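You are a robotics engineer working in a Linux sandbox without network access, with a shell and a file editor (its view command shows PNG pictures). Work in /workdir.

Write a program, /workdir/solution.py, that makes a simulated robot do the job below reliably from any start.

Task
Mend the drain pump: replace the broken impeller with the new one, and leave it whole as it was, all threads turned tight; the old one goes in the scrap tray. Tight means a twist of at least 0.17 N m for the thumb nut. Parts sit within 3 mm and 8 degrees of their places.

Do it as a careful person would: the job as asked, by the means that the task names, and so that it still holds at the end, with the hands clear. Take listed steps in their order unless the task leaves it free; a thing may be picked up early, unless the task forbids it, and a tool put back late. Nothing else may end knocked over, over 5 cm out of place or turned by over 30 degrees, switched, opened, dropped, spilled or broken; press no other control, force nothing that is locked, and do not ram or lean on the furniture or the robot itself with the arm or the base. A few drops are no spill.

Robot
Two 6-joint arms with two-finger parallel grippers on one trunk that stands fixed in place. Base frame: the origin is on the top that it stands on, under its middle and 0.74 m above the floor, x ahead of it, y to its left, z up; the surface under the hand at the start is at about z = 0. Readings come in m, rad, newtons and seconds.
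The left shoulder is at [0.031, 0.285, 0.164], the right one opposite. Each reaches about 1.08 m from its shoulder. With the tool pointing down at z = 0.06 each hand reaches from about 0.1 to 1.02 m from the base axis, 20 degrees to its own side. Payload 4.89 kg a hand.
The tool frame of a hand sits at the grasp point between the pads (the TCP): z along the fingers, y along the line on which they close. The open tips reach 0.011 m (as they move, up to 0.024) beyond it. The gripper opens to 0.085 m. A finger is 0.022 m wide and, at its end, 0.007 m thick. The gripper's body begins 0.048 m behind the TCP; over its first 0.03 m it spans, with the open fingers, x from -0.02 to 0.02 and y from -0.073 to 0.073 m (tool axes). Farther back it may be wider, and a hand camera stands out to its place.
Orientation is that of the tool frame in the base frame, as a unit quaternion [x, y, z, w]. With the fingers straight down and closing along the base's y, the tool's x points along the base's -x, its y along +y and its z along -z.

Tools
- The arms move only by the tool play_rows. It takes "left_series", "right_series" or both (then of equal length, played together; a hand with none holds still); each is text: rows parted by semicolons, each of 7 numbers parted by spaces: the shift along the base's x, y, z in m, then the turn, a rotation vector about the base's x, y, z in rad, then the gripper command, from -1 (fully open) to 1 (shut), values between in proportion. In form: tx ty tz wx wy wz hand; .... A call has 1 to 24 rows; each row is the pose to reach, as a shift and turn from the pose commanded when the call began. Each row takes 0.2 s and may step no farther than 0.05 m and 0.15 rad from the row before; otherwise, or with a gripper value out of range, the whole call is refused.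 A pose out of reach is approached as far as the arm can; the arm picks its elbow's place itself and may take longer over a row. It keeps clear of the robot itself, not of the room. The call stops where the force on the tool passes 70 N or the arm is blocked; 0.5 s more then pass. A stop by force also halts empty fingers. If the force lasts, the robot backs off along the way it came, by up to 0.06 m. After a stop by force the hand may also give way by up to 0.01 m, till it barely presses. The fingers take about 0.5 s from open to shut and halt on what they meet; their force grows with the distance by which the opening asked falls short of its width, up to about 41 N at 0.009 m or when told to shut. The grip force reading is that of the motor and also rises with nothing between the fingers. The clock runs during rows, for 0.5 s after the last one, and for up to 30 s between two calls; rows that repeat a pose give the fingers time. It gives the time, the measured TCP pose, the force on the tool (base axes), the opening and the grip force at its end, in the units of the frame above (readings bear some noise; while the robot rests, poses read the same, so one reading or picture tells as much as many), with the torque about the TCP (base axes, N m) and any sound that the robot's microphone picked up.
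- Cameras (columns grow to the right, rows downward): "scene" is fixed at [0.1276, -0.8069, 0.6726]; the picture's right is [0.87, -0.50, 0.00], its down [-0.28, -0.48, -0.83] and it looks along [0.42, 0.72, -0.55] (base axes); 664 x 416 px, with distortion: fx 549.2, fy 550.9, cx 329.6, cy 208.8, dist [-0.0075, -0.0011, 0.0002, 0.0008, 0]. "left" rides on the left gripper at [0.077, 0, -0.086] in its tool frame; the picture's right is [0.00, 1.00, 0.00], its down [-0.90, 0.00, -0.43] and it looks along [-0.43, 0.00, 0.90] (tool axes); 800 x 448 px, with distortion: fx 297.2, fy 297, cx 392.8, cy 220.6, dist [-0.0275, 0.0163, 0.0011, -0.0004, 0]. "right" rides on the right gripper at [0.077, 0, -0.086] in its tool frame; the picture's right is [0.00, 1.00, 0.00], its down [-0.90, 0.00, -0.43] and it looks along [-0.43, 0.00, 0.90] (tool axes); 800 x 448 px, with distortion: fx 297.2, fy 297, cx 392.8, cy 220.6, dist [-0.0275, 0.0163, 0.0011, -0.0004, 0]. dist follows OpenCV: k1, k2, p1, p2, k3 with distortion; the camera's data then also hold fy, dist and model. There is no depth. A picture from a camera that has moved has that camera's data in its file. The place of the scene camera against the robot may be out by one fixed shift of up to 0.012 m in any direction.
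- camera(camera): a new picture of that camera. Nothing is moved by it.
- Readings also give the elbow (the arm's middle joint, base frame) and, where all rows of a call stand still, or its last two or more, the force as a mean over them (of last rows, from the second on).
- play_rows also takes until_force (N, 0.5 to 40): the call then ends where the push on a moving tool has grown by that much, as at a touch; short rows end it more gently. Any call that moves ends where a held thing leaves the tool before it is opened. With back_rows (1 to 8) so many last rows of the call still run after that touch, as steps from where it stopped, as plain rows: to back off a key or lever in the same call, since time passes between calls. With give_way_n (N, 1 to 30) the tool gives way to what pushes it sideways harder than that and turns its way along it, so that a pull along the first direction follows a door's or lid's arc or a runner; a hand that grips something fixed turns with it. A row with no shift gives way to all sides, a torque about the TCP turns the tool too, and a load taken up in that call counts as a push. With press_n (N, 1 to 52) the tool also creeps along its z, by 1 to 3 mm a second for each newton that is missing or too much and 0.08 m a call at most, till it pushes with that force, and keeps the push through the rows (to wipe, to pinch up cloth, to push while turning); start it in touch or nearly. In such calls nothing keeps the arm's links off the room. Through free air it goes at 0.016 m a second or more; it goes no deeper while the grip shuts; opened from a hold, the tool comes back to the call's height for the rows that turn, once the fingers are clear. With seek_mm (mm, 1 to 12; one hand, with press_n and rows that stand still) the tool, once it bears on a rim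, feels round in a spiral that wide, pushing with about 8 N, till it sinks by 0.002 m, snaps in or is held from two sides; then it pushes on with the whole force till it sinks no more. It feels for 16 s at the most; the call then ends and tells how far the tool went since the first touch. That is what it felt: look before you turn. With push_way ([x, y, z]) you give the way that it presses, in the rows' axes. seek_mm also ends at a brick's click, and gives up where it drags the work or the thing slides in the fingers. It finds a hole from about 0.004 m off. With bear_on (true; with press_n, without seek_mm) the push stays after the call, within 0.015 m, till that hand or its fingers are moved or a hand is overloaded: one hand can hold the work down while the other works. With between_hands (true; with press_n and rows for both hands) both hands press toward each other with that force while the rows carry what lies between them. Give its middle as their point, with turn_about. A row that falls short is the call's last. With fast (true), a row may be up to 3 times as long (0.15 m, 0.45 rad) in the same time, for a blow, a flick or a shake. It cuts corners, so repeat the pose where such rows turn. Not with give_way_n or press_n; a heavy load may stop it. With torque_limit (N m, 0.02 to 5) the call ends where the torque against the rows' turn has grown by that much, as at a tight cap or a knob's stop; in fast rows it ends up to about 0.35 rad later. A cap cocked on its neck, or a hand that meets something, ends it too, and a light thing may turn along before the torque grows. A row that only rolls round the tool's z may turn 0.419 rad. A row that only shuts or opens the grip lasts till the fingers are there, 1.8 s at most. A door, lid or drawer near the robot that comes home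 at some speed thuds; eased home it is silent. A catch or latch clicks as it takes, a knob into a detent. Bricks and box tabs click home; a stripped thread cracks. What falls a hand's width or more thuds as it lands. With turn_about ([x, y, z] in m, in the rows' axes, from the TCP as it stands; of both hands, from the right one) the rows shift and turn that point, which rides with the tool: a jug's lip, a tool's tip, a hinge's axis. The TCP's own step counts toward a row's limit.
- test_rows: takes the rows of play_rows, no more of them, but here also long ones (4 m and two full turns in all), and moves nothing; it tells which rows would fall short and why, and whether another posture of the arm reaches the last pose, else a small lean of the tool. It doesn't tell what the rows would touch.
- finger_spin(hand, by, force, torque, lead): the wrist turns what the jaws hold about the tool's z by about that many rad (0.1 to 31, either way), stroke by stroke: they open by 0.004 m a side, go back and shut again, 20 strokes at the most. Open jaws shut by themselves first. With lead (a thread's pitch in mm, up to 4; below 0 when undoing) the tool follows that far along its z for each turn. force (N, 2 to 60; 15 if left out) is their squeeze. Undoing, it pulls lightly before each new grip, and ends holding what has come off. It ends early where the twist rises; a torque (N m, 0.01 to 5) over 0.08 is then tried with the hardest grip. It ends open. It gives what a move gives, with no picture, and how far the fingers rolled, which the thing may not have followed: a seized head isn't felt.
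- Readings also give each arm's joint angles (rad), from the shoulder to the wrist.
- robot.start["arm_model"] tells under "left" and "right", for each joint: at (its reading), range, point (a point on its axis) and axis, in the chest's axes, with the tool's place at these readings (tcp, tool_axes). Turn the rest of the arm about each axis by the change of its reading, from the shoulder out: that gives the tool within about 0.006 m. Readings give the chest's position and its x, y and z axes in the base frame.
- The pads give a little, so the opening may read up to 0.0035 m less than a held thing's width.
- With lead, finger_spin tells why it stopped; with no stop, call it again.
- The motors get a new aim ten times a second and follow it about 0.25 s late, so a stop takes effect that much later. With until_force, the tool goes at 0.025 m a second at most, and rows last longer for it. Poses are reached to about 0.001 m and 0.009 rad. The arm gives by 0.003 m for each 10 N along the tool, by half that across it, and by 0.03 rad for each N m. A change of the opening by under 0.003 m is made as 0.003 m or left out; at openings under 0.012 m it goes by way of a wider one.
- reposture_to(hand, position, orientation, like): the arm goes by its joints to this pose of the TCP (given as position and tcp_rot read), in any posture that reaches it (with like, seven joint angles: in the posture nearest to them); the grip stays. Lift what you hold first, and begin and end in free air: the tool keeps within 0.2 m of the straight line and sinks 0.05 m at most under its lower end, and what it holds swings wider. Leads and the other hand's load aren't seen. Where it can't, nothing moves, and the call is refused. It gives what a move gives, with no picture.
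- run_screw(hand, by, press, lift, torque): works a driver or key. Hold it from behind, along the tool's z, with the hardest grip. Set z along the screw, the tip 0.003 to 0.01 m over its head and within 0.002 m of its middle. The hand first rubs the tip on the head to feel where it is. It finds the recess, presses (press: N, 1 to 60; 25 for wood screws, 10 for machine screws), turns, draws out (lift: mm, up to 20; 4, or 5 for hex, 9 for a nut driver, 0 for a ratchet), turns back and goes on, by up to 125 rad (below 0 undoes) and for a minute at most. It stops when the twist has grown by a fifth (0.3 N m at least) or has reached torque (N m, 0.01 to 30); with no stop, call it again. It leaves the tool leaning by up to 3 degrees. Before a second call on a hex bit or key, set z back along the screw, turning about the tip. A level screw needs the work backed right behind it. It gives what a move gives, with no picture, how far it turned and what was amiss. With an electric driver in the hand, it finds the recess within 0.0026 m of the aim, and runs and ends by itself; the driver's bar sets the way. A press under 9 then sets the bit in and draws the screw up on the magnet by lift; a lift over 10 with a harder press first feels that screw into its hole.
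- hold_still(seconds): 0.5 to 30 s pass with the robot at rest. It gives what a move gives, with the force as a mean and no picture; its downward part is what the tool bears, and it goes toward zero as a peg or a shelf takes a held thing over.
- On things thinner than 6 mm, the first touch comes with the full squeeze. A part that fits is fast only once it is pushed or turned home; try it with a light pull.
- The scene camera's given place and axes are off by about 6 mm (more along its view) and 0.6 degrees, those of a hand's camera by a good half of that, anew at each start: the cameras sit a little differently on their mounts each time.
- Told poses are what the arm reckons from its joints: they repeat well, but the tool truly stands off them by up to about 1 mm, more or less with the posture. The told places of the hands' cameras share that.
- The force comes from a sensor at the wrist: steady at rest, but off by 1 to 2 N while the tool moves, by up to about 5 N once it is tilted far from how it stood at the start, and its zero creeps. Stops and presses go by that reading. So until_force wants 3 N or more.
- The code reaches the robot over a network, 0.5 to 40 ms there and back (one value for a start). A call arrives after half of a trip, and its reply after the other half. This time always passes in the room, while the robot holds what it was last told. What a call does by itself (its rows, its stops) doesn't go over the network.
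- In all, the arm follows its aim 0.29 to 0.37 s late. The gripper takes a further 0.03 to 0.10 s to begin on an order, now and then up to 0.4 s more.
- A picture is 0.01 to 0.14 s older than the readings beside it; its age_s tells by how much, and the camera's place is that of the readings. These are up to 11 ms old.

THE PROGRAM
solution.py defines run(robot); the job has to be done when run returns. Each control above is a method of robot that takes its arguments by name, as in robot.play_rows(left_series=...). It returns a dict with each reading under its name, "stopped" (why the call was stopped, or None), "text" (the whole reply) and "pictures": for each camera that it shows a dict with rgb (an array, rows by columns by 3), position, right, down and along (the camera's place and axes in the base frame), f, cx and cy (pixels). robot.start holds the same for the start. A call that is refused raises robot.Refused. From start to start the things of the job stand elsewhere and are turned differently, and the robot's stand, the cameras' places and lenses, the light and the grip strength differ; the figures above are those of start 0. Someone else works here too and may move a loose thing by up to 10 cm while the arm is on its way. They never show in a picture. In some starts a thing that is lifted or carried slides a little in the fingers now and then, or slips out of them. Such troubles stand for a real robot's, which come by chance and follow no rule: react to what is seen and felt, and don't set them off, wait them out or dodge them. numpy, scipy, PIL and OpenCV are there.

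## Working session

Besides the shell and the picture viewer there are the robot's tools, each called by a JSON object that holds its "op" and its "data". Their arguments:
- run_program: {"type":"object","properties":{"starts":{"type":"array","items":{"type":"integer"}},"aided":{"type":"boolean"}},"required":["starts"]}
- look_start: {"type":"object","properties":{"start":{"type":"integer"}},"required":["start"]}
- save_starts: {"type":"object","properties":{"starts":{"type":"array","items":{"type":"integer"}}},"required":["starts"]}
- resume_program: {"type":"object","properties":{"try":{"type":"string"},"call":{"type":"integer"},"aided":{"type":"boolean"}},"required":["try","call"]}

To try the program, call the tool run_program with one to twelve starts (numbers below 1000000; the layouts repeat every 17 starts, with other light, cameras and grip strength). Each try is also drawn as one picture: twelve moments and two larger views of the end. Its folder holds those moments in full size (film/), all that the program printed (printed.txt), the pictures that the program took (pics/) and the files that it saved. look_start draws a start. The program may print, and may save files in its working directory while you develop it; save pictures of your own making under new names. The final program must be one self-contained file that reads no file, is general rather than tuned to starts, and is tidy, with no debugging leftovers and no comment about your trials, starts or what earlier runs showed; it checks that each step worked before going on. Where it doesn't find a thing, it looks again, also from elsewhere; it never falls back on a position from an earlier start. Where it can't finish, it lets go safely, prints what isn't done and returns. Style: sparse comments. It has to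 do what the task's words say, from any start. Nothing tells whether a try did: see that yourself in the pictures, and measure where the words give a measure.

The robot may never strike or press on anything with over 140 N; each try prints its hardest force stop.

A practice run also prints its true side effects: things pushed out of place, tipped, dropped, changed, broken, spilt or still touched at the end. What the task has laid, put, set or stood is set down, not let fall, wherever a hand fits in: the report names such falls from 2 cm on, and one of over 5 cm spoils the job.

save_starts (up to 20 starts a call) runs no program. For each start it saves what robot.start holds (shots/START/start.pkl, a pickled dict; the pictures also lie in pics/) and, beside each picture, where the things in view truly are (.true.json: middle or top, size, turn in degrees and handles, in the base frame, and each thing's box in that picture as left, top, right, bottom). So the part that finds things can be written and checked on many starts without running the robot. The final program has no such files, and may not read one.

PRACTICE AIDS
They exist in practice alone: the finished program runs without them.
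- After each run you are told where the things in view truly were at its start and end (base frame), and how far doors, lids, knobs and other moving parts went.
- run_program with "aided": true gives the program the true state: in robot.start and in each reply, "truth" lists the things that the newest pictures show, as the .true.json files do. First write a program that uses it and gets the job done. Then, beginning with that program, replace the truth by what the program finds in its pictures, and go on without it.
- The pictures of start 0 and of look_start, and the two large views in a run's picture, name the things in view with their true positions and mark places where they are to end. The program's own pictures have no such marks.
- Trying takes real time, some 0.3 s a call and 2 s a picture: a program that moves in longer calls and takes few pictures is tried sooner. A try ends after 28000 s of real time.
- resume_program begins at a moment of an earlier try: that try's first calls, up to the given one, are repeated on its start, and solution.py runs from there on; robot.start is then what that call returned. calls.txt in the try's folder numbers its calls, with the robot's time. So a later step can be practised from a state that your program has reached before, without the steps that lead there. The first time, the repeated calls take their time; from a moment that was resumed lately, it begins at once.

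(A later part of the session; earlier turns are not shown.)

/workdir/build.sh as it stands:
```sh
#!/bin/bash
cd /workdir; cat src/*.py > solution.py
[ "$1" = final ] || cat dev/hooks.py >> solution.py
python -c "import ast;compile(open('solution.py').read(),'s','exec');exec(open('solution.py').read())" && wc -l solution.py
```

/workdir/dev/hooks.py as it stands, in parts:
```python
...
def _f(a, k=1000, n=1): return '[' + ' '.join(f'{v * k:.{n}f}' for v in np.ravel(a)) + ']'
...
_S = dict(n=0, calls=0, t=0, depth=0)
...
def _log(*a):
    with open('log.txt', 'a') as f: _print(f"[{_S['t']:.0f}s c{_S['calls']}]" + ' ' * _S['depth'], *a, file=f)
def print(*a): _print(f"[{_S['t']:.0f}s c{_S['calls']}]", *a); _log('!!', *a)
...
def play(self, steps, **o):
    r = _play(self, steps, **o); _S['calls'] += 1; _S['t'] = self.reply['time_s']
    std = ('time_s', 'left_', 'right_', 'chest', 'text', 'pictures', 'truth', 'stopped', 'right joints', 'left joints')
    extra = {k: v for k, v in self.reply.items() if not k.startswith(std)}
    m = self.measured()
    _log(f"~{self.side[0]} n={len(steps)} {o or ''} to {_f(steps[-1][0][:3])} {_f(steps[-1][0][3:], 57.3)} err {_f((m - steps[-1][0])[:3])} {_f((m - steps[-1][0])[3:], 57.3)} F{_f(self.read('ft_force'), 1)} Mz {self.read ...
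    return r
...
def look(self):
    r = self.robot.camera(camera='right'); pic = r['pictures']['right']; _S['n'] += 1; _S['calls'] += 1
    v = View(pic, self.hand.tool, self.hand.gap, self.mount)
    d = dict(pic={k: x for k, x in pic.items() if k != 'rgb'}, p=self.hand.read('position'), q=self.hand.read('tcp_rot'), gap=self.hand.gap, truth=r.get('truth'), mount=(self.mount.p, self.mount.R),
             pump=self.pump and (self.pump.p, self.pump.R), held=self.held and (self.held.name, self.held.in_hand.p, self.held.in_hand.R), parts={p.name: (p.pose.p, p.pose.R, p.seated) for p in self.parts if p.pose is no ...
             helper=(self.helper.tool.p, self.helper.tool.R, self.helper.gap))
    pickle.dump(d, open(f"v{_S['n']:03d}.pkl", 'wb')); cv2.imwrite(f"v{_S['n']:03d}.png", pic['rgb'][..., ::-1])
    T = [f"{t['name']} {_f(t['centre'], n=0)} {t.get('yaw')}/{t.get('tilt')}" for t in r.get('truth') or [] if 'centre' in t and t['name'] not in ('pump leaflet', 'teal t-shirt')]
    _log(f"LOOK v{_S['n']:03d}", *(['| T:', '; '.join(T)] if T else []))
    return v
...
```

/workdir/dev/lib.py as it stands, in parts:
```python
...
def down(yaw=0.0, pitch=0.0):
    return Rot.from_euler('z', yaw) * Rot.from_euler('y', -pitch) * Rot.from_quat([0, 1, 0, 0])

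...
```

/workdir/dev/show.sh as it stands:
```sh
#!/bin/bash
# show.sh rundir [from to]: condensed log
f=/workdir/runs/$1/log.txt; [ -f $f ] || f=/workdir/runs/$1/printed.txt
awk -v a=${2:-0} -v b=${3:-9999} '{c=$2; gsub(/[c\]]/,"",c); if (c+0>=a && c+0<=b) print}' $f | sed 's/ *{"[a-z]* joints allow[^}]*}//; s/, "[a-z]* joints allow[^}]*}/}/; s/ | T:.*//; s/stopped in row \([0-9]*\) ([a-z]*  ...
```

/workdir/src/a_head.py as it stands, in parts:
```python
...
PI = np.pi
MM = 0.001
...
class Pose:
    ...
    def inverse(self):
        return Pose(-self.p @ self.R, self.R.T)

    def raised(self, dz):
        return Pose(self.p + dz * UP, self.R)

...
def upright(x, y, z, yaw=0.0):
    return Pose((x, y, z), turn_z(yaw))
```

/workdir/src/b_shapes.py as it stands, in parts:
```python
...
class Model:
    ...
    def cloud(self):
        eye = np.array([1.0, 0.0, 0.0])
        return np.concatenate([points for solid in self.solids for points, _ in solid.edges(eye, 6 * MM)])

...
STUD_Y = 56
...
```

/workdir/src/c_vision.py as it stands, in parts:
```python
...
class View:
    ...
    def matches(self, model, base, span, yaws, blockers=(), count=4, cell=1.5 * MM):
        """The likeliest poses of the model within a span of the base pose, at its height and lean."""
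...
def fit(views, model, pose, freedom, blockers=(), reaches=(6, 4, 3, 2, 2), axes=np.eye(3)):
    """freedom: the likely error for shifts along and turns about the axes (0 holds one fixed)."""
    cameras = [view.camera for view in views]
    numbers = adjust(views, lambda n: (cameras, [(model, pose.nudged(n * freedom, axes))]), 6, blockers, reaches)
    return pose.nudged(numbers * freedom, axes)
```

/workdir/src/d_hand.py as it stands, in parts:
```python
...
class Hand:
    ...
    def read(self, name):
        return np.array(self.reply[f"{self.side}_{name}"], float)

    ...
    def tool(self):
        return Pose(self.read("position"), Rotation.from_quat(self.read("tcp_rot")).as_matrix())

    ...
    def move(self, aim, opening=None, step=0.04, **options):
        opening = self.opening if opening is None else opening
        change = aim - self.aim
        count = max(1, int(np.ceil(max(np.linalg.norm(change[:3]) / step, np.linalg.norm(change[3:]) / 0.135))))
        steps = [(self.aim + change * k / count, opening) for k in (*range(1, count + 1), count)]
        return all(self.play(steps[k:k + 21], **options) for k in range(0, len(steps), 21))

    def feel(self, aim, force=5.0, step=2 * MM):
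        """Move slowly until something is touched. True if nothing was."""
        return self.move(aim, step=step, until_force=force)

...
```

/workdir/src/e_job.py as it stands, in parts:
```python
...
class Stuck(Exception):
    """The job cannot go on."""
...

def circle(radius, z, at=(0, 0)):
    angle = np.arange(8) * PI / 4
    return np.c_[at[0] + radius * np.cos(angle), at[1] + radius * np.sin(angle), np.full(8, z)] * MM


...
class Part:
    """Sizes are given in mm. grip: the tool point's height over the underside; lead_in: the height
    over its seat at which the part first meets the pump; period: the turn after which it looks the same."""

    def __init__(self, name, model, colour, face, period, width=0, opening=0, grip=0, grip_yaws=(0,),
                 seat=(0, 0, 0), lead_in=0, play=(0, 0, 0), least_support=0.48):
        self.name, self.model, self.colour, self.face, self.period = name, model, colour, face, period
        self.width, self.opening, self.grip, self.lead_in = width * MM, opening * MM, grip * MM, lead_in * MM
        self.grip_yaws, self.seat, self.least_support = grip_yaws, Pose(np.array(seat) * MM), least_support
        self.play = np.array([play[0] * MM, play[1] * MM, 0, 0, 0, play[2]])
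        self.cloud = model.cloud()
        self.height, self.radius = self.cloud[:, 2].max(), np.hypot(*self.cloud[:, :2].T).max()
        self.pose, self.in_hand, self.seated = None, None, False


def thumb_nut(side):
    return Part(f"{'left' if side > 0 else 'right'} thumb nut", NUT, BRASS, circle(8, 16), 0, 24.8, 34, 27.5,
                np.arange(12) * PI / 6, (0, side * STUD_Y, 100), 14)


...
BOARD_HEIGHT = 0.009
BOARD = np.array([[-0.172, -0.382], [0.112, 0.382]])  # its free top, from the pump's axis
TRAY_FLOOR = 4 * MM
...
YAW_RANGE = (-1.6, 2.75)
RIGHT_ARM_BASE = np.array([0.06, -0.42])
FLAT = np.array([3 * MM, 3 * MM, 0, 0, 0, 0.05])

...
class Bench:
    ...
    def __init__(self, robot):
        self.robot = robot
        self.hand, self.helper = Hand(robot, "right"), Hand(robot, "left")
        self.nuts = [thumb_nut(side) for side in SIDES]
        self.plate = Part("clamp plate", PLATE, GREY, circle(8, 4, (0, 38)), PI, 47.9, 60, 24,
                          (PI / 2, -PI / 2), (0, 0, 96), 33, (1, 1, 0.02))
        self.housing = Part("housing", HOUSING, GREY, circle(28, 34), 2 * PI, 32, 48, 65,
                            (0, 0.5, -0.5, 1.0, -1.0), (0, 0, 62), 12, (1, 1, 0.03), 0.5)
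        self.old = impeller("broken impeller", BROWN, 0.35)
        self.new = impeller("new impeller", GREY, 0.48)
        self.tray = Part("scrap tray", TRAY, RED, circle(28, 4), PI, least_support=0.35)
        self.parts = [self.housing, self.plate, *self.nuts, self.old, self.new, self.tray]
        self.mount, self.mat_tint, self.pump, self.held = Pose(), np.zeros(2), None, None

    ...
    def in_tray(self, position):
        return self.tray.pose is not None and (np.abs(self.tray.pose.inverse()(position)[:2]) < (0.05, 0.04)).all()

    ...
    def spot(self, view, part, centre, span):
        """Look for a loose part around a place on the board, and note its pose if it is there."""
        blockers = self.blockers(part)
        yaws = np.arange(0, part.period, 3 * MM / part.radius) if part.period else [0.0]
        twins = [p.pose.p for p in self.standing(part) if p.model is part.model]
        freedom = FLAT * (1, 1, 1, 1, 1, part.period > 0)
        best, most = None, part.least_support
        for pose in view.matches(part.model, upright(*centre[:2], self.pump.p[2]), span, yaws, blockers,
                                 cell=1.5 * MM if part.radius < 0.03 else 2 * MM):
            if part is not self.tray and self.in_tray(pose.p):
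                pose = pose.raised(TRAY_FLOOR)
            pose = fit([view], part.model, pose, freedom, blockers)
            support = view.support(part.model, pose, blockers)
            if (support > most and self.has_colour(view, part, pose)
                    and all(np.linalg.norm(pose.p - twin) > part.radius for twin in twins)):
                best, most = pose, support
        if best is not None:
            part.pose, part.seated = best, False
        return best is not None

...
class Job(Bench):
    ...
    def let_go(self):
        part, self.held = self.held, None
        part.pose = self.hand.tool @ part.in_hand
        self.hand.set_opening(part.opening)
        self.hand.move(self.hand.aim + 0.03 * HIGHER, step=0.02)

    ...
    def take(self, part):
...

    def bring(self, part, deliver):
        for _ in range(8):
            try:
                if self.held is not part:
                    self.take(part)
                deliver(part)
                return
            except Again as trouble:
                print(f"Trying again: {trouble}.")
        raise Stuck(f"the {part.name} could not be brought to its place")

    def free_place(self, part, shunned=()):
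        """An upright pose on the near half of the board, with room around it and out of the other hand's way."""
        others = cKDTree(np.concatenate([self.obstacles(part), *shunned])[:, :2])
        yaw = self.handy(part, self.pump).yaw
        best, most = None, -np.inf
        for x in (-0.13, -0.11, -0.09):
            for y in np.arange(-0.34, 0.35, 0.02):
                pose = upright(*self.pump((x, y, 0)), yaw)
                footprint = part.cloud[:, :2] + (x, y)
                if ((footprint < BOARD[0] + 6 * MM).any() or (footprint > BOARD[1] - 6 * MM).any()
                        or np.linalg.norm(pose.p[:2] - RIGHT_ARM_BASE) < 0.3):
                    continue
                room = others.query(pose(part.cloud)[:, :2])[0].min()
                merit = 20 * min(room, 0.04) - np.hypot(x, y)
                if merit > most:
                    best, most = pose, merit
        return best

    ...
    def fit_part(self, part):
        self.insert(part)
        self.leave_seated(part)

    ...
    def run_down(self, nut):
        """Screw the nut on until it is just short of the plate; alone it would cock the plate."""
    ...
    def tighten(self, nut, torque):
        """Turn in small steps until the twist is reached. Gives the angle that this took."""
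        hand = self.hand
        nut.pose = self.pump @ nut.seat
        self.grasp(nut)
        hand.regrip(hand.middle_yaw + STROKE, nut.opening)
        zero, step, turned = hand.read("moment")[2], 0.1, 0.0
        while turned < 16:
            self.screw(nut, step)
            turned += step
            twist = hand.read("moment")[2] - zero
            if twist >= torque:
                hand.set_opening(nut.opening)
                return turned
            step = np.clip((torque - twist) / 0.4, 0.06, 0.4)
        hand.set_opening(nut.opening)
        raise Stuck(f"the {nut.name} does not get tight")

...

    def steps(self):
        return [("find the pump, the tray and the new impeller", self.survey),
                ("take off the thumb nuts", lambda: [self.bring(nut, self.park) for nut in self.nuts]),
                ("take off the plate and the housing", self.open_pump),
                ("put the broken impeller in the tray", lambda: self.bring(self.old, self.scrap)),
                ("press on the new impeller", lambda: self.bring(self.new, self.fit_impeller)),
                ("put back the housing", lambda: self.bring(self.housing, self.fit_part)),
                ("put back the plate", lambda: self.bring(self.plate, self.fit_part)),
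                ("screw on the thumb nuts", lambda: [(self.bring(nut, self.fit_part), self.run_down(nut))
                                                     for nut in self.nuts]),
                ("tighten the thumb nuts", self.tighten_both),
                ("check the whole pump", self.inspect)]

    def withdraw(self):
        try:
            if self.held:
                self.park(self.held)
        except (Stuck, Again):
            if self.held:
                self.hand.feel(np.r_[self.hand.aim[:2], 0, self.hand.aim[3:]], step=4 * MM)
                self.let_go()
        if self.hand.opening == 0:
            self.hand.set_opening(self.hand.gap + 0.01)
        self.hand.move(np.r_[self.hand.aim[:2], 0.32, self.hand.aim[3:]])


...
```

```bash
cd /workdir && python - <<'E'
import re
f='src/e_job.py'; s=open(f).read()
def rep(a,b,n=1):
    global s
    assert s.count(a)==n,(a,s.count(a)); s=s.replace(a,b)
rep('''over its seat at which the part first meets the pump; period: the turn after which it looks the same."""''',
    '''over its seat at which the part first meets the pump; period: the turn after which it looks the same;
    aside: how far left of the pump it is best laid down."""''')
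rep('''seat=(0, 0, 0), lead_in=0, play=(0, 0, 0), least_support=0.48):''','''seat=(0, 0, 0), lead_in=0, play=(0, 0, 0), least_support=0.48, aside=250):''')
rep('''        self.play = np.array([play[0] * MM, play[1] * MM, 0, 0, 0, play[2]])
''','''        self.play, self.aside = np.array([play[0] * MM, play[1] * MM, 0, 0, 0, play[2]]), aside * MM
''')
rep('''(0, side * STUD_Y, 100), 14)''','''(0, side * STUD_Y, 100), 14, aside=side * 35)''')
rep('''(PI / 2, -PI / 2), (0, 0, 96), 33, (1, 1, 0.02))''','''(PI / 2, -PI / 2), (0, 0, 96), 33, (1, 1, 0.02), aside=160)''')
rep('''(0, 0, 62), 12, (1, 1, 0.03), 0.5)''','''(0, 0, 62), 12, (1, 1, 0.03), 0.5, aside=-150)''')
rep('''RIGHT_ARM_BASE = np.array([0.06, -0.42])
''','''ARM_BASES = (((0.06, -0.42), 0.28), ((0.06, 0.42), 0.33))  # and how near the right hand can work to each
''')
rep('''        best, most = None, part.least_support
        for pose in view.matches(part.model, upright(*centre[:2], self.pump.p[2]), span, yaws, blockers,
                                 cell=1.5 * MM if part.radius < 0.03 else 2 * MM):
            if part is not self.tray and self.in_tray(pose.p):
                pose = pose.raised(TRAY_FLOOR)
            pose = fit([view], part.model, pose, freedom, blockers)
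''','''        poses = view.matches(part.model, upright(*centre[:2], self.pump.p[2]), span, yaws, blockers, 6,
                             1.5 * MM if part.radius < 0.03 else 2 * MM)
        if part is not self.tray:
            poses = [pose.raised(TRAY_FLOOR * self.in_tray(pose.p)) for pose in poses]
        best, most = None, part.least_support
        for pose in poses + [part.pose] * (part.pose is not None):
            pose = fit([view], part.model, pose, freedom, blockers)
''')
rep('''    def bring(self, part, deliver):
        for _ in range(8):
            try:
                if self.held is not part:
                    self.take(part)
                deliver(part)
                return
            except Again as trouble:
                print(f"Trying again: {trouble}.")
        raise Stuck(f"the {part.name} could not be brought to its place")
''','''    def bring(self, part, deliver):
        def attempt():
            if self.held is not part:
                self.take(part)
            deliver(part)

        persist(attempt)
''')
rep('''def circle(radius''','''def persist(action, tries=8):
    for left in reversed(range(tries)):
        try:
            return action()
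        except Again as trouble:
            if not left:
                raise Stuck(trouble)
            print(f"Trying again: {trouble}.")


def circle(radius''')
rep('''        best, most = None, -np.inf
        for x in (-0.13, -0.11, -0.09):
            for y in np.arange(-0.34, 0.35, 0.02):
                pose = upright(*self.pump((x, y, 0)), yaw)
                footprint = part.cloud[:, :2] + (x, y)
                if ((footprint < BOARD[0] + 6 * MM).any() or (footprint > BOARD[1] - 6 * MM).any()
                        or np.linalg.norm(pose.p[:2] - RIGHT_ARM_BASE) < 0.3):
                    continue
                room = others.query(pose(part.cloud)[:, :2])[0].min()
                merit = 20 * min(room, 0.04) - np.hypot(x, y)
''','''        underside = part.cloud[part.cloud[:, 2] < 3 * MM, :2]
        best, most = None, -np.inf
        for x in (-0.13, -0.11, -0.09, -0.07):
            for y in np.arange(-0.335, 0.34, 0.015):
                pose = upright(*self.pump((x, y, 0)), yaw)
                if ((underside + (x, y) < BOARD[0]).any() or (underside + (x, y) > BOARD[1]).any()
                        or any(np.linalg.norm(pose.p[:2] - base) < near for base, near in ARM_BASES)):
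                    continue
                room = others.query(pose(part.cloud)[:, :2])[0].min()
                merit = 20 * min(room, 0.036) - np.hypot(x + 0.12, y - part.aside)
''')
rep('''BOARD = np.array([[-0.172, -0.382], [0.112, 0.382]])''','''BOARD = np.array([[-0.168, -0.376], [0.106, 0.376]])''')
rep('''            step = np.clip((torque - twist) / 0.4, 0.06, 0.4)''','''            step = np.clip((torque - twist) / 0.6, 0.06, 0.3)''')
rep('''    def steps(self):
        return [("find the pump, the tray and the new impeller", self.survey),''','''    def fit_nut(self, nut):
        self.fit_part(nut)
        self.run_down(nut)

    def steps(self):
        return [("find the pump, the tray and the new impeller", lambda: persist(self.survey, 3)),''')
rep('''lambda: [(self.bring(nut, self.fit_part), self.run_down(nut))
                                                     for nut in self.nuts]),
                ("tighten the thumb nuts", self.tighten_both),
                ("check the whole pump", self.inspect)]''','''lambda: [self.bring(nut, self.fit_nut) for nut in self.nuts]),
                ("tighten the thumb nuts", lambda: persist(self.tighten_both, 3)),
                ("check the whole pump", lambda: persist(self.inspect, 3))]''')
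rep('''            if self.held:
                self.hand.feel(np.r_[self.hand.aim[:2], 0, self.hand.aim[3:]], step=4 * MM)
                self.let_go()
''','''            if self.held:
                for x, y, z in ((*self.hand.aim[:2], 0.22), self.pump((-0.11, 0, 0.21))):
                    self.hand.move(np.r_[x, y, z, self.hand.aim[3:]])
                self.hand.feel(np.r_[self.hand.aim[:2], 0, self.hand.aim[3:]], step=4 * MM)
                self.let_go()
''')
open(f,'w').write(s)
f='dev/hooks.py'; s=open(f).read()
rep('''    _log(f"LOOK v''','''    if self.held:
        for t in r.get('truth') or []:
            if t['name'].split()[-1] == self.held.name.split()[-1] and 'centre' in t and np.linalg.norm(np.array(t['centre']) - v.tool.p) < 0.07:
                _log('HELD', t['name'], _f(v.tool.inverse()(t['centre'])), 'tilt', t['tilt'], 'yaw', t['yaw'])
    for t in r.get('truth') or []:
        if 'centre' in t and t['name'] in ('new impeller', 'scrap tray', 'pump motor', 'clamp plate', 'pump housing'):
            was = _S.setdefault('was', {}).get(t['name']); h = self.held and t['name'].split()[-1] == self.held.name.split()[-1]
            if was and not h and not was[1] and np.linalg.norm(np.array(t['centre']) - was[0]) > 0.006: _log('MOVED', t['name'], was[0], '->', t['centre'], t['yaw'], t['tilt'])
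            _S['was'][t['name']] = (t['centre'], h)
    _log(f"LOOK v''')
open(f,'w').write(s)
E
./build.sh; cat > dev/sum.sh <<'E'
#!/bin/bash
# sum.sh 018: troubles of every run of a batch
for d in /workdir/runs/$1_start*; do echo "== $(basename $d)"; /workdir/dev/show.sh $(basename $d) | grep -E "MOVED|!!|left the tool|seek_mm|-> False" | grep -vE "follow_slide|~l " | sed 's/ to \[.*NOT/ NOT/' | cut -c1-${2:-170} | head -${3:-12}; done
E
chmod +x dev/sum.sh
```

```text
1252 solution.py
```

{"op": "run_program", "data": {"starts": [0,4,1,2,3,6,7,8], "aided": true}}

```text
start 0: the program ran to its end; ended at 752 s after 456 calls; force stops 1, the hardest at 70 N; side effects: none; picture: runs/018_start0/film.png
truly, at the start (base frame, m): pump housing middle [0.376, -0.07, 0.104], turned -90.0 degrees; clamp plate middle [0.394, -0.07, 0.111], turned -90.0 degrees; new impeller middle [0.389, 0.116, 0.022], turned -21.0 degrees; thumb nut middle [0.394, -0.014, 0.117], turned -90.0 degrees; thumb nut middle [0.394, -0.126, 0.117], turned -90.0 degrees; scrap tray top [0.434, -0.29, 0.013], turned -90.0 degrees; pump leaflet middle [0.631, -0.095, 0.133], turned -89.0 degrees; pump motor middle [0.391, -0.07, 0.066], turned -90.0 degrees; pump board middle [0.364, -0.07, 0.009], turned -90.0 degrees; scrap tray middle [0.434, -0.29, 0.022], turned -90.0 degrees
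truly, at the end (base frame, m): pump housing middle [0.377, -0.069, 0.104], turned -90.0 degrees; clamp plate middle [0.394, -0.069, 0.111], turned -90.0 degrees; new impeller middle [0.395, -0.069, 0.086], turned 0.0 degrees; thumb nut middle [0.395, -0.013, 0.117], turned 77.0 degrees; thumb nut middle [0.395, -0.125, 0.117], turned 77.0 degrees; broken impeller middle [0.433, -0.288, 0.026], turned -180.0 degrees; scrap tray top [0.434, -0.289, 0.013], turned -90.0 degrees; pump motor middle [0.392, -0.069, 0.066], turned -90.0 degrees; pump board middle [0.364, -0.069, 0.009], turned -90.0 degrees; pump leaflet middle [0.631, -0.095, 0.133], turned -89.0 degrees; scrap tray middle [0.434, -0.289, 0.022], turned -90.0 degrees
[750s c455] The pump is mended.

start 4: the program ran to its end; ended at 662 s after 371 calls; force stops 0; side effects: none; picture: runs/018_start4/film.png
truly, at the start (base frame, m): pump housing middle [0.376, -0.07, 0.104], turned -90.0 degrees; clamp plate middle [0.394, -0.07, 0.111], turned -90.0 degrees; new impeller middle [0.409, 0.082, 0.022], turned 43.0 degrees; thumb nut middle [0.394, -0.014, 0.117], turned -90.0 degrees; thumb nut middle [0.394, -0.126, 0.117], turned -90.0 degrees; scrap tray top [0.402, -0.206, 0.013], turned -173.0 degrees; pump leaflet middle [0.636, -0.033, 0.133], turned -90.0 degrees; scrap tray middle [0.402, -0.206, 0.022], turned -173.0 degrees; pump motor middle [0.391, -0.07, 0.066], turned -90.0 degrees; pump board middle [0.364, -0.07, 0.009], turned -90.0 degrees
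truly, at the end (base frame, m): pump housing middle [0.376, -0.07, 0.104], turned -90.0 degrees; clamp plate middle [0.393, -0.07, 0.112], turned -90.0 degrees; new impeller middle [0.393, -0.07, 0.086], turned 0.0 degrees; thumb nut middle [0.393, -0.014, 0.117], turned -92.0 degrees; thumb nut middle [0.393, -0.126, 0.117], turned -157.0 degrees; broken impeller middle [0.402, -0.209, 0.026], turned -90.0 degrees; scrap tray top [0.402, -0.206, 0.013], turned -173.0 degrees; pump motor middle [0.39, -0.07, 0.066], turned -90.0 degrees; pump board middle [0.364, -0.07, 0.009], turned -90.0 degrees; pump leaflet middle [0.636, -0.033, 0.133], turned -90.0 degrees; scrap tray middle [0.402, -0.206, 0.022], turned -173.0 degrees
[660s c370] Stopped: the left thumb nut could not be gripped. Not done: tighten the thumb nuts; check the whole pump.

start 1: the program ran to its end; ended at 774 s after 456 calls; force stops 0; side effects: none; picture: runs/018_start1/film.png
truly, at the start (base frame, m): pump housing middle [0.376, -0.07, 0.104], turned -90.0 degrees; clamp plate middle [0.394, -0.07, 0.111], turned -90.0 degrees; new impeller middle [0.329, 0.071, 0.022], turned 134.0 degrees; thumb nut middle [0.394, -0.014, 0.117], turned -90.0 degrees; thumb nut middle [0.394, -0.126, 0.117], turned -90.0 degrees; scrap tray top [0.434, -0.29, 0.013], turned -90.0 degrees; scrap tray middle [0.434, -0.29, 0.022], turned -90.0 degrees; pump leaflet middle [0.633, -0.083, 0.133], turned -91.0 degrees; pump motor middle [0.391, -0.07, 0.066], turned -90.0 degrees
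truly, at the end (base frame, m): pump housing middle [0.374, -0.071, 0.104], turned -90.0 degrees; clamp plate middle [0.392, -0.071, 0.111], turned -91.0 degrees; new impeller middle [0.393, -0.071, 0.086], turned 89.0 degrees; thumb nut middle [0.394, -0.015, 0.117], turned 97.0 degrees; thumb nut middle [0.392, -0.127, 0.117], turned 48.0 degrees; broken impeller middle [0.431, -0.291, 0.026], turned 171.0 degrees; scrap tray top [0.433, -0.291, 0.013], turned -90.0 degrees; pump motor middle [0.39, -0.071, 0.066], turned -91.0 degrees; pump board middle [0.363, -0.071, 0.009], turned -90.0 degrees; pump leaflet middle [0.633, -0.083, 0.133], turned -91.0 degrees; scrap tray middle [0.433, -0.291, 0.022], turned -90.0 degrees
[772s c455] The pump is mended.

start 2: the program ran to its end; ended at 776 s after 464 calls; force stops 0; side effects: none; picture: runs/018_start2/film.png
truly, at the start (base frame, m): pump housing middle [0.376, -0.07, 0.104], turned -90.0 degrees; clamp plate middle [0.394, -0.07, 0.111], turned -90.0 degrees; new impeller middle [0.407, 0.197, 0.022], turned 55.0 degrees; thumb nut middle [0.394, -0.014, 0.117], turned -90.0 degrees; thumb nut middle [0.394, -0.126, 0.117], turned -90.0 degrees; scrap tray top [0.396, -0.216, 0.013], turned 173.0 degrees; pump leaflet middle [0.632, -0.101, 0.133], turned -89.0 degrees; pump motor middle [0.391, -0.07, 0.066], turned -90.0 degrees; pump board middle [0.364, -0.07, 0.009], turned -90.0 degrees; scrap tray middle [0.396, -0.216, 0.022], turned 173.0 degrees
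truly, at the end (base frame, m): pump housing middle [0.375, -0.068, 0.104], turned -90.0 degrees; clamp plate middle [0.393, -0.068, 0.111], turned -90.0 degrees; new impeller middle [0.394, -0.069, 0.086], turned 90.0 degrees; thumb nut middle [0.394, -0.013, 0.117], turned 78.0 degrees; thumb nut middle [0.394, -0.125, 0.117], turned 65.0 degrees; broken impeller middle [0.396, -0.218, 0.026], turned -120.0 degrees; scrap tray top [0.396, -0.215, 0.013], turned 173.0 degrees; pump motor middle [0.391, -0.069, 0.066], turned -90.0 degrees; pump board middle [0.364, -0.069, 0.009], turned -90.0 degrees; pump leaflet middle [0.632, -0.101, 0.133], turned -89.0 degrees; scrap tray middle [0.396, -0.215, 0.022], turned 173.0 degrees
[774s c463] The pump is mended.

start 3: the program ran to its end; ended at 744 s after 457 calls; force stops 0; side effects: none; picture: runs/018_start3/film.png
truly, at the start (base frame, m): pump housing middle [0.376, -0.07, 0.104], turned -90.0 degrees; clamp plate middle [0.394, -0.07, 0.111], turned -90.0 degrees; new impeller middle [0.429, 0.169, 0.022], turned -90.0 degrees; thumb nut middle [0.394, -0.014, 0.117], turned -90.0 degrees; thumb nut middle [0.394, -0.126, 0.117], turned -90.0 degrees; scrap tray top [0.434, -0.29, 0.013], turned -90.0 degrees; pump leaflet middle [0.632, -0.07, 0.133], turned -90.0 degrees; pump motor middle [0.391, -0.07, 0.066], turned -90.0 degrees; scrap tray middle [0.434, -0.29, 0.022], turned -90.0 degrees; pump board middle [0.364, -0.07, 0.009], turned -90.0 degrees
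truly, at the end (base frame, m): pump housing middle [0.377, -0.071, 0.104], turned -90.0 degrees; clamp plate middle [0.394, -0.071, 0.111], turned -90.0 degrees; new impeller middle [0.395, -0.071, 0.086], turned -90.0 degrees; thumb nut middle [0.395, -0.015, 0.117], turned 16.0 degrees; thumb nut middle [0.395, -0.127, 0.117], turned 51.0 degrees; broken impeller middle [0.435, -0.291, 0.026], turned 73.0 degrees; scrap tray top [0.434, -0.29, 0.013], turned -90.0 degrees; pump motor middle [0.392, -0.071, 0.066], turned -90.0 degrees; pump board middle [0.364, -0.07, 0.009], turned -90.0 degrees; pump leaflet middle [0.632, -0.07, 0.133], turned -90.0 degrees; scrap tray middle [0.434, -0.29, 0.022], turned -90.0 degrees
[318s c162] Trying again: the broken impeller slipped from the fingers.
[743s c456] The pump is mended.

start 6: the program ran to its end; ended at 565 s after 325 calls; force stops 0; side effects: none; picture: runs/018_start6/film.png
truly, at the start (base frame, m): pump housing middle [0.376, -0.07, 0.104], turned -90.0 degrees; clamp plate middle [0.394, -0.07, 0.111], turned -90.0 degrees; new impeller middle [0.399, 0.085, 0.022], turned 137.0 degrees; thumb nut middle [0.394, -0.014, 0.117], turned -90.0 degrees; thumb nut middle [0.394, -0.126, 0.117], turned -90.0 degrees; scrap tray top [0.434, -0.29, 0.013], turned -90.0 degrees; pump leaflet middle [0.627, -0.053, 0.133], turned -90.0 degrees; scrap tray middle [0.434, -0.29, 0.022], turned -90.0 degrees; pump motor middle [0.391, -0.07, 0.066], turned -90.0 degrees; pump board middle [0.364, -0.07, 0.009], turned -90.0 degrees
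truly, at the end (base frame, m): pump housing middle [0.376, -0.067, 0.104], turned -90.0 degrees; clamp plate middle [0.395, -0.068, 0.112], turned -90.0 degrees; new impeller middle [0.395, -0.069, 0.086], turned 90.0 degrees; thumb nut middle [0.264, -0.029, 0.017], turned 163.0 degrees; thumb nut middle [0.394, -0.125, 0.117], turned -157.0 degrees; broken impeller middle [0.433, -0.289, 0.026], turned 180.0 degrees; scrap tray top [0.434, -0.289, 0.013], turned -90.0 degrees; pump motor middle [0.392, -0.069, 0.066], turned -90.0 degrees; pump board middle [0.364, -0.069, 0.009], turned -90.0 degrees; pump leaflet middle [0.627, -0.053, 0.133], turned -90.0 degrees; scrap tray middle [0.434, -0.289, 0.022], turned -90.0 degrees
[563s c324] Stopped: the left thumb nut could not be gripped. Not done: screw on the thumb nuts; tighten the thumb nuts; check the whole pump.

start 7: the program ran to its end; ended at 780 s after 446 calls; force stops 0; side effects: none; picture: runs/018_start7/film.png
truly, at the start (base frame, m): pump housing middle [0.376, -0.07, 0.104], turned -90.0 degrees; clamp plate middle [0.394, -0.07, 0.111], turned -90.0 degrees; new impeller middle [0.375, 0.071, 0.022], turned -106.0 degrees; thumb nut middle [0.394, -0.014, 0.117], turned -90.0 degrees; thumb nut middle [0.394, -0.126, 0.117], turned -90.0 degrees; scrap tray top [0.434, -0.29, 0.013], turned -90.0 degrees; scrap tray middle [0.434, -0.29, 0.022], turned -90.0 degrees; pump leaflet middle [0.634, -0.068, 0.133], turned -90.0 degrees; pump motor middle [0.391, -0.07, 0.066], turned -90.0 degrees; pump board middle [0.364, -0.07, 0.009], turned -90.0 degrees
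truly, at the end (base frame, m): pump housing middle [0.378, -0.066, 0.104], turned -89.0 degrees; clamp plate middle [0.394, -0.067, 0.111], turned -90.0 degrees; new impeller middle [0.395, -0.068, 0.086], turned 180.0 degrees; thumb nut middle [0.395, -0.012, 0.117], turned 48.0 degrees; thumb nut middle [0.395, -0.124, 0.117], turned 60.0 degrees; broken impeller middle [0.433, -0.288, 0.026], turned -180.0 degrees; scrap tray top [0.435, -0.288, 0.013], turned -90.0 degrees; pump motor middle [0.392, -0.068, 0.066], turned -90.0 degrees; pump board middle [0.365, -0.068, 0.009], turned -90.0 degrees; pump leaflet middle [0.634, -0.068, 0.133], turned -90.0 degrees; scrap tray middle [0.435, -0.288, 0.022], turned -90.0 degrees
[778s c445] The pump is mended.

start 8: the program ran to its end; ended at 197 s after 92 calls; force stops 0; side effects: none; picture: runs/018_start8/film.png
truly, at the start (base frame, m): pump housing middle [0.376, -0.07, 0.104], turned -90.0 degrees; clamp plate middle [0.394, -0.07, 0.111], turned -90.0 degrees; new impeller middle [0.414, 0.165, 0.022], turned 165.0 degrees; thumb nut middle [0.394, -0.014, 0.117], turned -90.0 degrees; thumb nut middle [0.394, -0.126, 0.117], turned -90.0 degrees; scrap tray top [0.434, -0.29, 0.013], turned -90.0 degrees; scrap tray middle [0.434, -0.29, 0.022], turned -90.0 degrees; pump leaflet middle [0.632, -0.07, 0.133], turned -90.0 degrees; pump motor middle [0.391, -0.07, 0.066], turned -90.0 degrees; pump board middle [0.364, -0.07, 0.009], turned -90.0 degrees
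truly, at the end (base frame, m): pump housing middle [0.376, -0.07, 0.104], turned -90.0 degrees; clamp plate middle [0.394, -0.07, 0.112], turned -90.0 degrees; new impeller middle [0.414, 0.165, 0.022], turned 165.0 degrees; thumb nut middle [0.394, -0.014, 0.117], turned -90.0 degrees; thumb nut middle [0.394, -0.126, 0.123], turned 168.0 degrees; broken impeller middle [0.394, -0.07, 0.086], turned -90.0 degrees; scrap tray top [0.434, -0.29, 0.013], turned -90.0 degrees; pump motor middle [0.391, -0.07, 0.066], turned -90.0 degrees; pump board middle [0.364, -0.07, 0.009], turned -90.0 degrees; pump leaflet middle [0.632, -0.07, 0.133], turned -90.0 degrees; scrap tray middle [0.434, -0.29, 0.022], turned -90.0 degrees
[121s c51] Trying again: the right thumb nut slipped from the fingers.
[194s c90] Stopped: the right thumb nut could not be gripped. Not done: take off the thumb nuts; take off the plate and the housing; put the broken impeller in the tray; press on the new impeller; put back the housing; put back the plate; screw on the thumb nuts; tighten the thumb nuts; check the whole pump.
```

```bash
cd /workdir; dev/sum.sh 018 190 9
```

```text
== 018_start0
[365s c196]   ~r n=6 {'press_n': 10, 'seek_mm': 3} NOT r6 it sank and bears again, or is held from two sides; the commanded pose is now t {'the right tool went since the first touch': [-0.00
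[750s c455] !! The pump is mended.
== 018_start1
[300s c143]   ~r n=3  NOT r3 the held thing left the tool; the commanded pose is now the measured one 
[349s c175]  MOVED new impeller [0.329, 0.071, 0.022] -> [0.269, 0.042, 0.022] 134.0 0
[349s c175]  = spot new impeller -> False sup [0.39, 0.16, 0.25, 0.16, 0.22, 0.12, 0.07] [327.6 69.1 7.6] yaw 43.5 tilt 0.0
[351s c177]  MOVED new impeller [0.269, 0.042, 0.022] -> [0.251, 0.034, 0.022] 136.0 0
[374s c193]   ~r n=6 {'press_n': 10, 'seek_mm': 3} NOT r6 it sank and bears again, or is held from two sides; the commanded pose is now t {'the right tool went since the first touch': [-0.00
[772s c455] !! The pump is mended.
== 018_start2
[341s c173]  MOVED new impeller [0.407, 0.197, 0.022] -> [0.459, 0.16, 0.022] 64.0 0
[341s c173]  = spot new impeller -> False sup [0.13, 0.13, 0.14, 0.21, 0.14, 0.11, 0.04] [406.5 198.3 8.7] yaw 55.4 tilt 0.0
[343s c175]  MOVED new impeller [0.459, 0.16, 0.022] -> [0.474, 0.149, 0.022] 67.0 0
[363s c191]   ~r n=6 {'press_n': 10, 'seek_mm': 3} NOT r6 it sank and bears again, or is held from two sides; the commanded pose is now t {'the right tool went since the first touch': [-0.00
[453s c258]  ~r n=6 {'press_n': 10, 'seek_mm': 3} NOT r6 it sank and bears again, or is held from two sides; the commanded pose is now t {'the right tool went since the first touch': [-0.000
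[774s c463] !! The pump is mended.
== 018_start3
[318s c162]  ~r n=13  NOT r10 the held thing left the tool; the commanded pose is now the measured one {'heard': 'thud'}
[318s c162] !! Trying again: the broken impeller slipped from the fingers.
[373s c204]   ~r n=6 {'press_n': 10, 'seek_mm': 3} NOT r6 it sank and bears again, or is held from two sides; the commanded pose is now t {'the right tool went since the first touch': [-0.00
[743s c456] !! The pump is mended.
== 018_start4
[364s c188]   ~r n=6 {'press_n': 10, 'seek_mm': 3} NOT r6 it sank and bears again, or is held from two sides; the commanded pose is now t {'the right tool went since the first touch': [-0.00
[460s c260]  ~r n=6 {'press_n': 10, 'seek_mm': 3} NOT r6 it sank and bears again, or is held from two sides; the commanded pose is now t {'the right tool went since the first touch': [-0.000
[645s c350]   = sits left thumb nut -> False sup [0.36] [392.5 -15.7 107.3] yaw -0.1 tilt 0.0
[648s c354]   = sits left thumb nut -> False sup [0.32] [392.6 -15.8 107.3] yaw -0.1 tilt 0.0
[651s c358]   = sits left thumb nut -> False sup [0.32] [392.7 -16.2 107.3] yaw -0.1 tilt 0.0
[654s c362]   = sits left thumb nut -> False sup [0.34] [392.5 -15.9 107.3] yaw -0.1 tilt 0.0
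[657s c366]   = sits left thumb nut -> False sup [0.33] [392.4 -16.0 107.3] yaw -0.1 tilt 0.0
[660s c370]   = sits left thumb nut -> False sup [0.37] [392.7 -16.0 107.3] yaw -0.2 tilt 0.0
[660s c370] !! Stopped: the left thumb nut could not be gripped. Not done: tighten the thumb nuts; check the whole pump.
== 018_start6
[278s c135]  = spot left thumb nut -> False sup [0.85, 0.28, 0.33, 0.83, 0.28, 0.29, 0.85] [264.5 -29.4 8.9] yaw 0.2 tilt 0.0
[297s c143]   ~r n=3  NOT r3 the held thing left the tool; the commanded pose is now the measured one 
[526s c291]  = spot left thumb nut -> False sup [0.82, 0.24, 0.43, 0.29, 0.39, 0.25, 0.82] [264.5 -29.4 8.9] yaw 0.2 tilt 0.0
[533s c297]  = spot left thumb nut -> False sup [0.83, 0.37, 0.24, 0.27, 0.26, 0.45, 0.83] [262.9 -28.7 8.9] yaw -0.0 tilt 0.0
[540s c303]  = spot left thumb nut -> False sup [0.84, 0.33, 0.29, 0.23, 0.42, 0.3, 0.84] [263.1 -28.5 8.9] yaw -0.0 tilt 0.0
[547s c309]  = spot left thumb nut -> False sup [0.83, 0.39, 0.25, 0.31, 0.36, 0.51, 0.83] [263.0 -28.5 8.9] yaw -0.0 tilt 0.0
[553s c315]  = spot left thumb nut -> False sup [0.84, 0.24, 0.36, 0.31, 0.29, 0.44, 0.84] [263.0 -28.6 8.9] yaw -0.0 tilt 0.0
[560s c321]  = spot left thumb nut -> False sup [0.84, 0.27, 0.25, 0.33, 0.3, 0.29, 0.84] [263.1 -28.3 8.9] yaw -0.0 tilt 0.0
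[563s c324] !! Stopped: the left thumb nut could not be gripped. Not done: screw on the thumb nuts; tighten the thumb nuts; check the whole pump.
== 018_start7
[551s c292]  = spot left thumb nut -> False sup [0.21, 0.15, 0.13, 0.21, 0.13, 0.11, 0.05] [264.2 -26.6 8.8] yaw -0.0 tilt 0.0
[778s c445] !! The pump is mended.
== 018_start8
[121s c51]  ~r n=3  NOT r3 the held thing left the tool; the commanded pose is now the measured one 
[121s c51] !! Trying again: the right thumb nut slipped from the fingers.
[130s c57]  = spot right thumb nut -> False sup [0.37, 0.3, 0.25, 0.22, 0.25, 0.29, 0.1] [441.3 -156.2 8.6] yaw -0.0 tilt 0.0
[141s c63]  = spot right thumb nut -> False sup [0.35, 0.28, 0.23, 0.3, 0.23, 0.29, 0.1] [441.3 -156.4 8.6] yaw -0.0 tilt 0.0
[153s c69]  = spot right thumb nut -> False sup [0.39, 0.28, 0.31, 0.23, 0.31, 0.33, 0.11] [441.1 -156.1 8.6] yaw -0.0 tilt 0.0
[165s c75]  = spot right thumb nut -> False sup [0.36, 0.26, 0.28, 0.3, 0.29, 0.3, 0.11] [441.2 -156.3 8.6] yaw -0.0 tilt 0.0
[176s c81]  = spot right thumb nut -> False sup [0.37, 0.28, 0.29, 0.23, 0.22, 0.3, 0.1] [441.0 -156.3 8.6] yaw -0.0 tilt 0.0
[188s c87]  = spot right thumb nut -> False sup [0.37, 0.3, 0.28, 0.27, 0.27, 0.26, 0.12] [441.3 -156.4 8.6] yaw -0.0 tilt 0.0
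[194s c90] !! Stopped: the right thumb nut could not be gripped. Not done: take off the thumb nuts; take off the plate and the housing; put the broken impeller in the tray; press on the new 
```

```bash
cd /workdir && dev/show.sh 018_start8 44 66 | cut -c1-230; echo; dev/show.sh 018_start3 152 176 | cut -c1-230
```

```text
[100s c44]  ~r n=13  to [394.2 -125.6 141.6] [0.0 0.0 174.0] err [0.8 -0.0 -0.5] [0.2 0.2 -0.1] F[2.1 -1.9 0.6] Mz -0.01 gap 24.8  
[105s c45]  ~r n=18  to [394.2 -125.6 141.6] [0.0 0.0 -126.1] err [0.4 0.5 -0.7] [0.1 0.1 -0.1] F[1.1 -1.4 0.5] Mz 0.02 gap 24.8  
[108s c46]  ~r n=13  to [394.2 -125.6 142.4] [0.0 0.0 174.1] err [0.3 0.1 -0.9] [-0.0 0.3 -0.3] F[0.0 0.6 0.1] Mz 0.03 gap 24.8  
[113s c47]  ~r n=18  to [394.2 -125.6 142.4] [0.0 0.0 -126.1] err [0.5 0.2 -0.9] [-0.1 0.1 -0.3] F[-0.3 0.5 -0.7] Mz 0.01 gap 24.8  
[115s c48]  ~r n=6  to [394.2 -125.6 142.8] [0.0 0.0 10.4] err [-0.1 0.3 -1.0] [0.0 0.2 0.0] F[-0.2 0.0 0.2] Mz -0.01 gap 24.8  
[118s c49]  ~r n=6  to [394.2 -125.6 142.8] [0.0 0.0 0.0] err [-0.1 0.3 -1.0] [-0.0 0.2 -0.2] F[0.2 0.1 -0.4] Mz 0.01 gap 23.9  
[118s c49]  > lift right thumb nut
[120s c50]   ~r n=8 {'until_force': 6} to [394.2 -125.6 160.8] [0.0 0.0 0.0] err [-0.2 0.3 -0.3] [-0.0 0.2 -0.2] F[0.4 0.8 -0.7] Mz 0.02 gap 23.9  
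[120s c50] > park right thumb nut
[121s c51]  ~r n=3  to [394.2 -125.6 208.6] [0.0 0.0 0.0] err [-0.2 0.2 -0.6] [-0.0 0.2 -0.2] F[-0.1 -0.2 0.0] Mz 0.01 gap 0.0 NOT r3 the held thing left the tool; the commanded pose is now the measured one 
[121s c51] !! Trying again: the right thumb nut slipped from the fingers.
[121s c51] > grasp right thumb nut
[121s c51]  > search right thumb nut
[122s c52]   ~r n=4  to [394.0 -125.4 288.6] [-0.0 0.2 -0.2] err [0.0 0.3 0.1] [0.0 0.0 0.0] F[0.4 0.8 -1.0] Mz 0.01 gap 0.0  
[124s c53]   ~r n=3  to [364.2 -69.6 288.6] [0.0 0.0 0.0] err [-0.5 0.2 0.4] [-0.0 0.2 -0.2] F[0.1 -0.3 -0.5] Mz 0.01 gap 0.0  
[124s c54]   LOOK v012
[124s c54]   = spot right thumb nut -> True sup [0.36, 0.34, 0.3, 0.56, 0.38, 0.18] [441.3 -156.2 8.6] yaw -0.0 tilt 0.0
[128s c55]  ~r n=17  to [441.3 -156.2 288.6] [0.0 0.0 120.0] err [0.0 0.3 0.5] [0.1 0.1 -0.1] F[-0.5 0.4 0.0] Mz 0.01 gap 0.0  
[130s c56]  ~r n=4  to [441.3 -156.2 208.6] [0.0 0.0 120.0] err [0.0 -0.1 0.3] [0.1 0.1 -0.1] F[0.0 -0.2 -0.1] Mz 0.01 gap 0.0  
[130s c57]  LOOK v013
[130s c57]  = spot right thumb nut -> False sup [0.37, 0.3, 0.25, 0.22, 0.25, 0.29, 0.1] [441.3 -156.2 8.6] yaw -0.0 tilt 0.0
[130s c57]  > search right thumb nut
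[131s c58]   ~r n=4  to [441.3 -156.2 288.6] [0.0 0.0 120.0] err [0.0 -0.3 0.2] [0.1 0.1 -0.1] F[-0.1 1.0 -0.7] Mz -0.01 gap 0.0  
[136s c59]   ~r n=17  to [364.2 -69.6 288.6] [0.0 0.0 0.0] err [-0.3 0.3 0.2] [-0.1 0.0 0.1] F[-0.3 0.2 -0.3] Mz 0.0 gap 0.0  
[136s c60]   LOOK v014
[136s c60]   = spot right thumb nut -> True sup [0.27, 0.25, 0.4, 0.32, 0.37, 0.56, 0.56] [441.3 -156.4 8.6] yaw -0.0 tilt 0.0
[140s c61]  ~r n=17  to [441.3 -156.4 288.6] [0.0 0.0 120.0] err [0.0 -0.0 0.3] [0.0 -0.3 -0.3] F[0.1 1.0 0.4] Mz 0.01 gap 0.0  
[141s c62]  ~r n=4  to [441.3 -156.4 208.6] [0.0 0.0 120.0] err [-0.6 0.1 -0.0] [0.0 -0.3 -0.3] F[0.4 0.7 0.0] Mz 0.0 gap 0.0  
[141s c63]  LOOK v015
[141s c63]  = spot right thumb nut -> False sup [0.35, 0.28, 0.23, 0.3, 0.23, 0.29, 0.1] [441.3 -156.4 8.6] yaw -0.0 tilt 0.0
[141s c63]  > search right thumb nut
[143s c64]   ~r n=4  to [441.3 -156.4 288.6] [0.0 0.0 120.0] err [-0.4 0.2 -0.1] [0.0 -0.3 -0.3] F[0.0 0.6 -0.7] Mz 0.0 gap 0.0  
[147s c65]   ~r n=17  to [364.2 -69.6 288.6] [0.0 0.0 0.0] err [-0.1 -0.0 0.6] [-0.1 0.1 0.1] F[0.2 0.1 -0.7] Mz 0.0 gap 0.0  
[147s c66]   LOOK v016
[147s c66]   = spot right thumb nut -> True sup [0.4, 0.35, 0.29, 0.32, 0.56, 0.17, 0.58] [441.1 -156.1 8.6] yaw -0.0 tilt 0.0

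[301s c152]  ~r n=21  to [394.8 -70.4 145.2] [0.0 0.0 90.4] err [-0.6 0.1 -0.4] [-0.1 0.1 -0.2] F[-0.3 -0.1 -0.2] Mz -0.02 gap 14.8  {'heard': 'pop'}
[302s c153]  ~r n=3  to [394.8 -70.4 148.1] [0.0 0.0 90.4] err [-0.8 0.0 0.3] [-0.1 0.1 -0.2] F[-0.1 -0.2 -0.3] Mz -0.02 gap 14.8  
[304s c154]  ~l n=6 {'press_n': 1, 'push_way': [0, 0, -1]} to [395.3 -45.8 90.4] [0.4 -50.1 -90.5] err [-0.8 2.0 1.2] [-0.2 1.3 0.4] F[-2.8 -7.3 1.5] Mz 0.24 gap 58.0  
[305s c155]  ~l n=2  to [395.1 -42.1 114.9] [0.0 -48.7 -89.8] err [0.3 1.5 -1.3] [-0.2 0.3 -0.0] F[-2.1 -2.2 -1.1] Mz 0.12 gap 60.8 NOT r2 the held thing left the tool; the commanded pose is now the measured one 
[306s c156]  ~l n=2  to [395.1 -42.1 114.9] [0.0 -48.7 -89.8] err [-0.3 0.1 -0.2] [0.1 -0.1 -0.0] F[-2.6 -2.6 -0.9] Mz 0.2 gap 60.8  
[307s c157]  ~l n=4  to [394.9 18.0 167.7] [0.0 -48.7 -89.8] err [-0.8 0.2 0.3] [-0.1 -0.2 0.1] F[-2.0 -2.7 -1.4] Mz 0.12 gap 60.8  
[309s c158]  ~l n=4  to [394.6 98.9 199.1] [0.0 -48.7 -89.8] err [-0.7 -0.2 0.2] [-0.2 -0.1 0.1] F[-2.8 -2.8 -1.1] Mz 0.24 gap 60.8  
[311s c159]  ~l n=8  to [394.0 268.9 269.1] [0.0 0.0 -89.8] err [-0.4 -0.1 0.2] [0.0 0.0 0.1] F[-1.0 0.7 0.0] Mz -0.02 gap 60.8  
[314s c160]  ~l n=13  to [400.0 500.0 350.0] [0.0 0.0 0.0] err [-0.5 0.7 -0.5] [-0.1 0.0 0.1] F[0.3 -0.6 0.0] Mz -0.05 gap 60.8  
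[314s c160] > scrap broken impeller
[315s c161]  ~r n=3  to [394.8 -70.4 209.1] [0.0 0.0 90.4] err [-1.0 0.0 -0.3] [-0.1 0.1 -0.2] F[-0.3 -0.3 -0.2] Mz -0.02 gap 14.8  
[318s c162]  ~r n=13  to [432.5 -290.1 209.1] [-0.1 0.1 0.0] err [-8.6 46.8 -0.2] [0.1 -0.1 19.0] F[-0.2 0.3 0.1] Mz 0.0 gap 0.0 NOT r10 the held thing left the tool; the commanded pose is now the measured one {'heard': 'thud'}
[318s c162] !! Trying again: the broken impeller slipped from the fingers.
[318s c162] > grasp broken impeller
[318s c162]  > search broken impeller
[319s c163]   ~r n=4  to [423.9 -243.3 289.1] [0.0 0.0 19.0] err [-0.4 0.0 -0.1] [-0.1 0.1 0.0] F[-0.1 -0.2 -0.4] Mz -0.01 gap 0.0  
[321s c164]   ~r n=6  to [364.8 -70.6 289.1] [0.0 0.0 0.0] err [-1.3 0.3 0.5] [-0.1 0.1 0.2] F[0.1 -0.3 0.0] Mz -0.02 gap 0.0  
[321s c165]   LOOK v028
[321s c165]   = spot broken impeller -> True sup [0.83, 0.65, 0.26, 0.39, 0.35, 0.22] [418.6 -211.5 9.1] yaw 19.4 tilt 0.0
[325s c166]  ~r n=16  to [418.6 -211.5 289.1] [0.0 0.0 109.4] err [-0.5 0.2 0.3] [-0.1 -0.1 -0.1] F[-0.4 0.1 0.2] Mz 0.0 gap 0.0  
[327s c167]  ~r n=4  to [418.6 -211.5 209.1] [0.0 0.0 109.4] err [-0.3 0.3 0.1] [-0.1 -0.1 -0.1] F[0.0 -0.4 0.8] Mz -0.01 gap 0.0  
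[327s c168]  LOOK v029
[327s c168]  = spot broken impeller -> True sup [0.73, 0.34, 0.23, 0.24, 0.31, 0.33, 0.73] [418.8 -212.4 9.1] yaw 20.8 tilt 0.0
[328s c169]  ~r n=2  to [418.8 -212.4 209.1] [0.0 0.0 110.8] err [0.2 0.2 0.3] [-0.1 -0.1 -0.0] F[-0.2 -0.4 0.6] Mz -0.01 gap 0.0  
[330s c170]  ~r n=5  to [418.8 -212.4 70.8] [0.0 0.0 110.8] err [-0.6 -0.1 -0.1] [-0.1 -0.1 -0.0] F[0.0 -0.3 1.1] Mz 0.0 gap 26.0  
[330s c171]  LOOK v030
[330s c171]  = spot broken impeller -> True sup [0.3, 0.25, 0.29, 0.23, 0.24, 0.64, 0.64] [418.5 -211.9 9.1] yaw 20.7 tilt 0.0
[331s c172]  ~r n=2  to [418.5 -211.9 62.8] [0.0 0.0 110.7] err [0.7 0.1 -0.1] [-0.1 -0.1 0.0] F[-0.3 0.1 0.7] Mz 0.01 gap 26.0  
[333s c173]  ~r n=5 {'until_force': 6} to [418.5 -211.9 50.1] [0.0 0.0 110.7] err [0.7 -0.0 0.5] [-0.1 -0.1 0.0] F[-0.2 0.0 0.6] Mz 0.0 gap 26.0  
[334s c174]  ~r n=2  to [418.5 -211.9 50.1] [0.0 0.0 110.7] err [0.7 -0.0 0.5] [-0.1 -0.1 0.0] F[-0.2 0.0 0.7] Mz 0.0 gap 14.8  
[334s c175]  LOOK v031
[334s c175] = hold broken impeller ->  sup [] in hand [-0.6 0.4 41.5] [-0.0 0.1 90.2]
[334s c175] > lift broken impeller
[335s c176]  ~r n=3 {'until_force': 12} to [418.5 -211.9 54.1] [0.0 0.0 110.7] err [0.6 0.2 0.6] [-0.1 -0.1 0.0] F[0.1 0.1 0.1] Mz -0.02 gap 14.8  
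[335s c176] > scrap broken impeller
```

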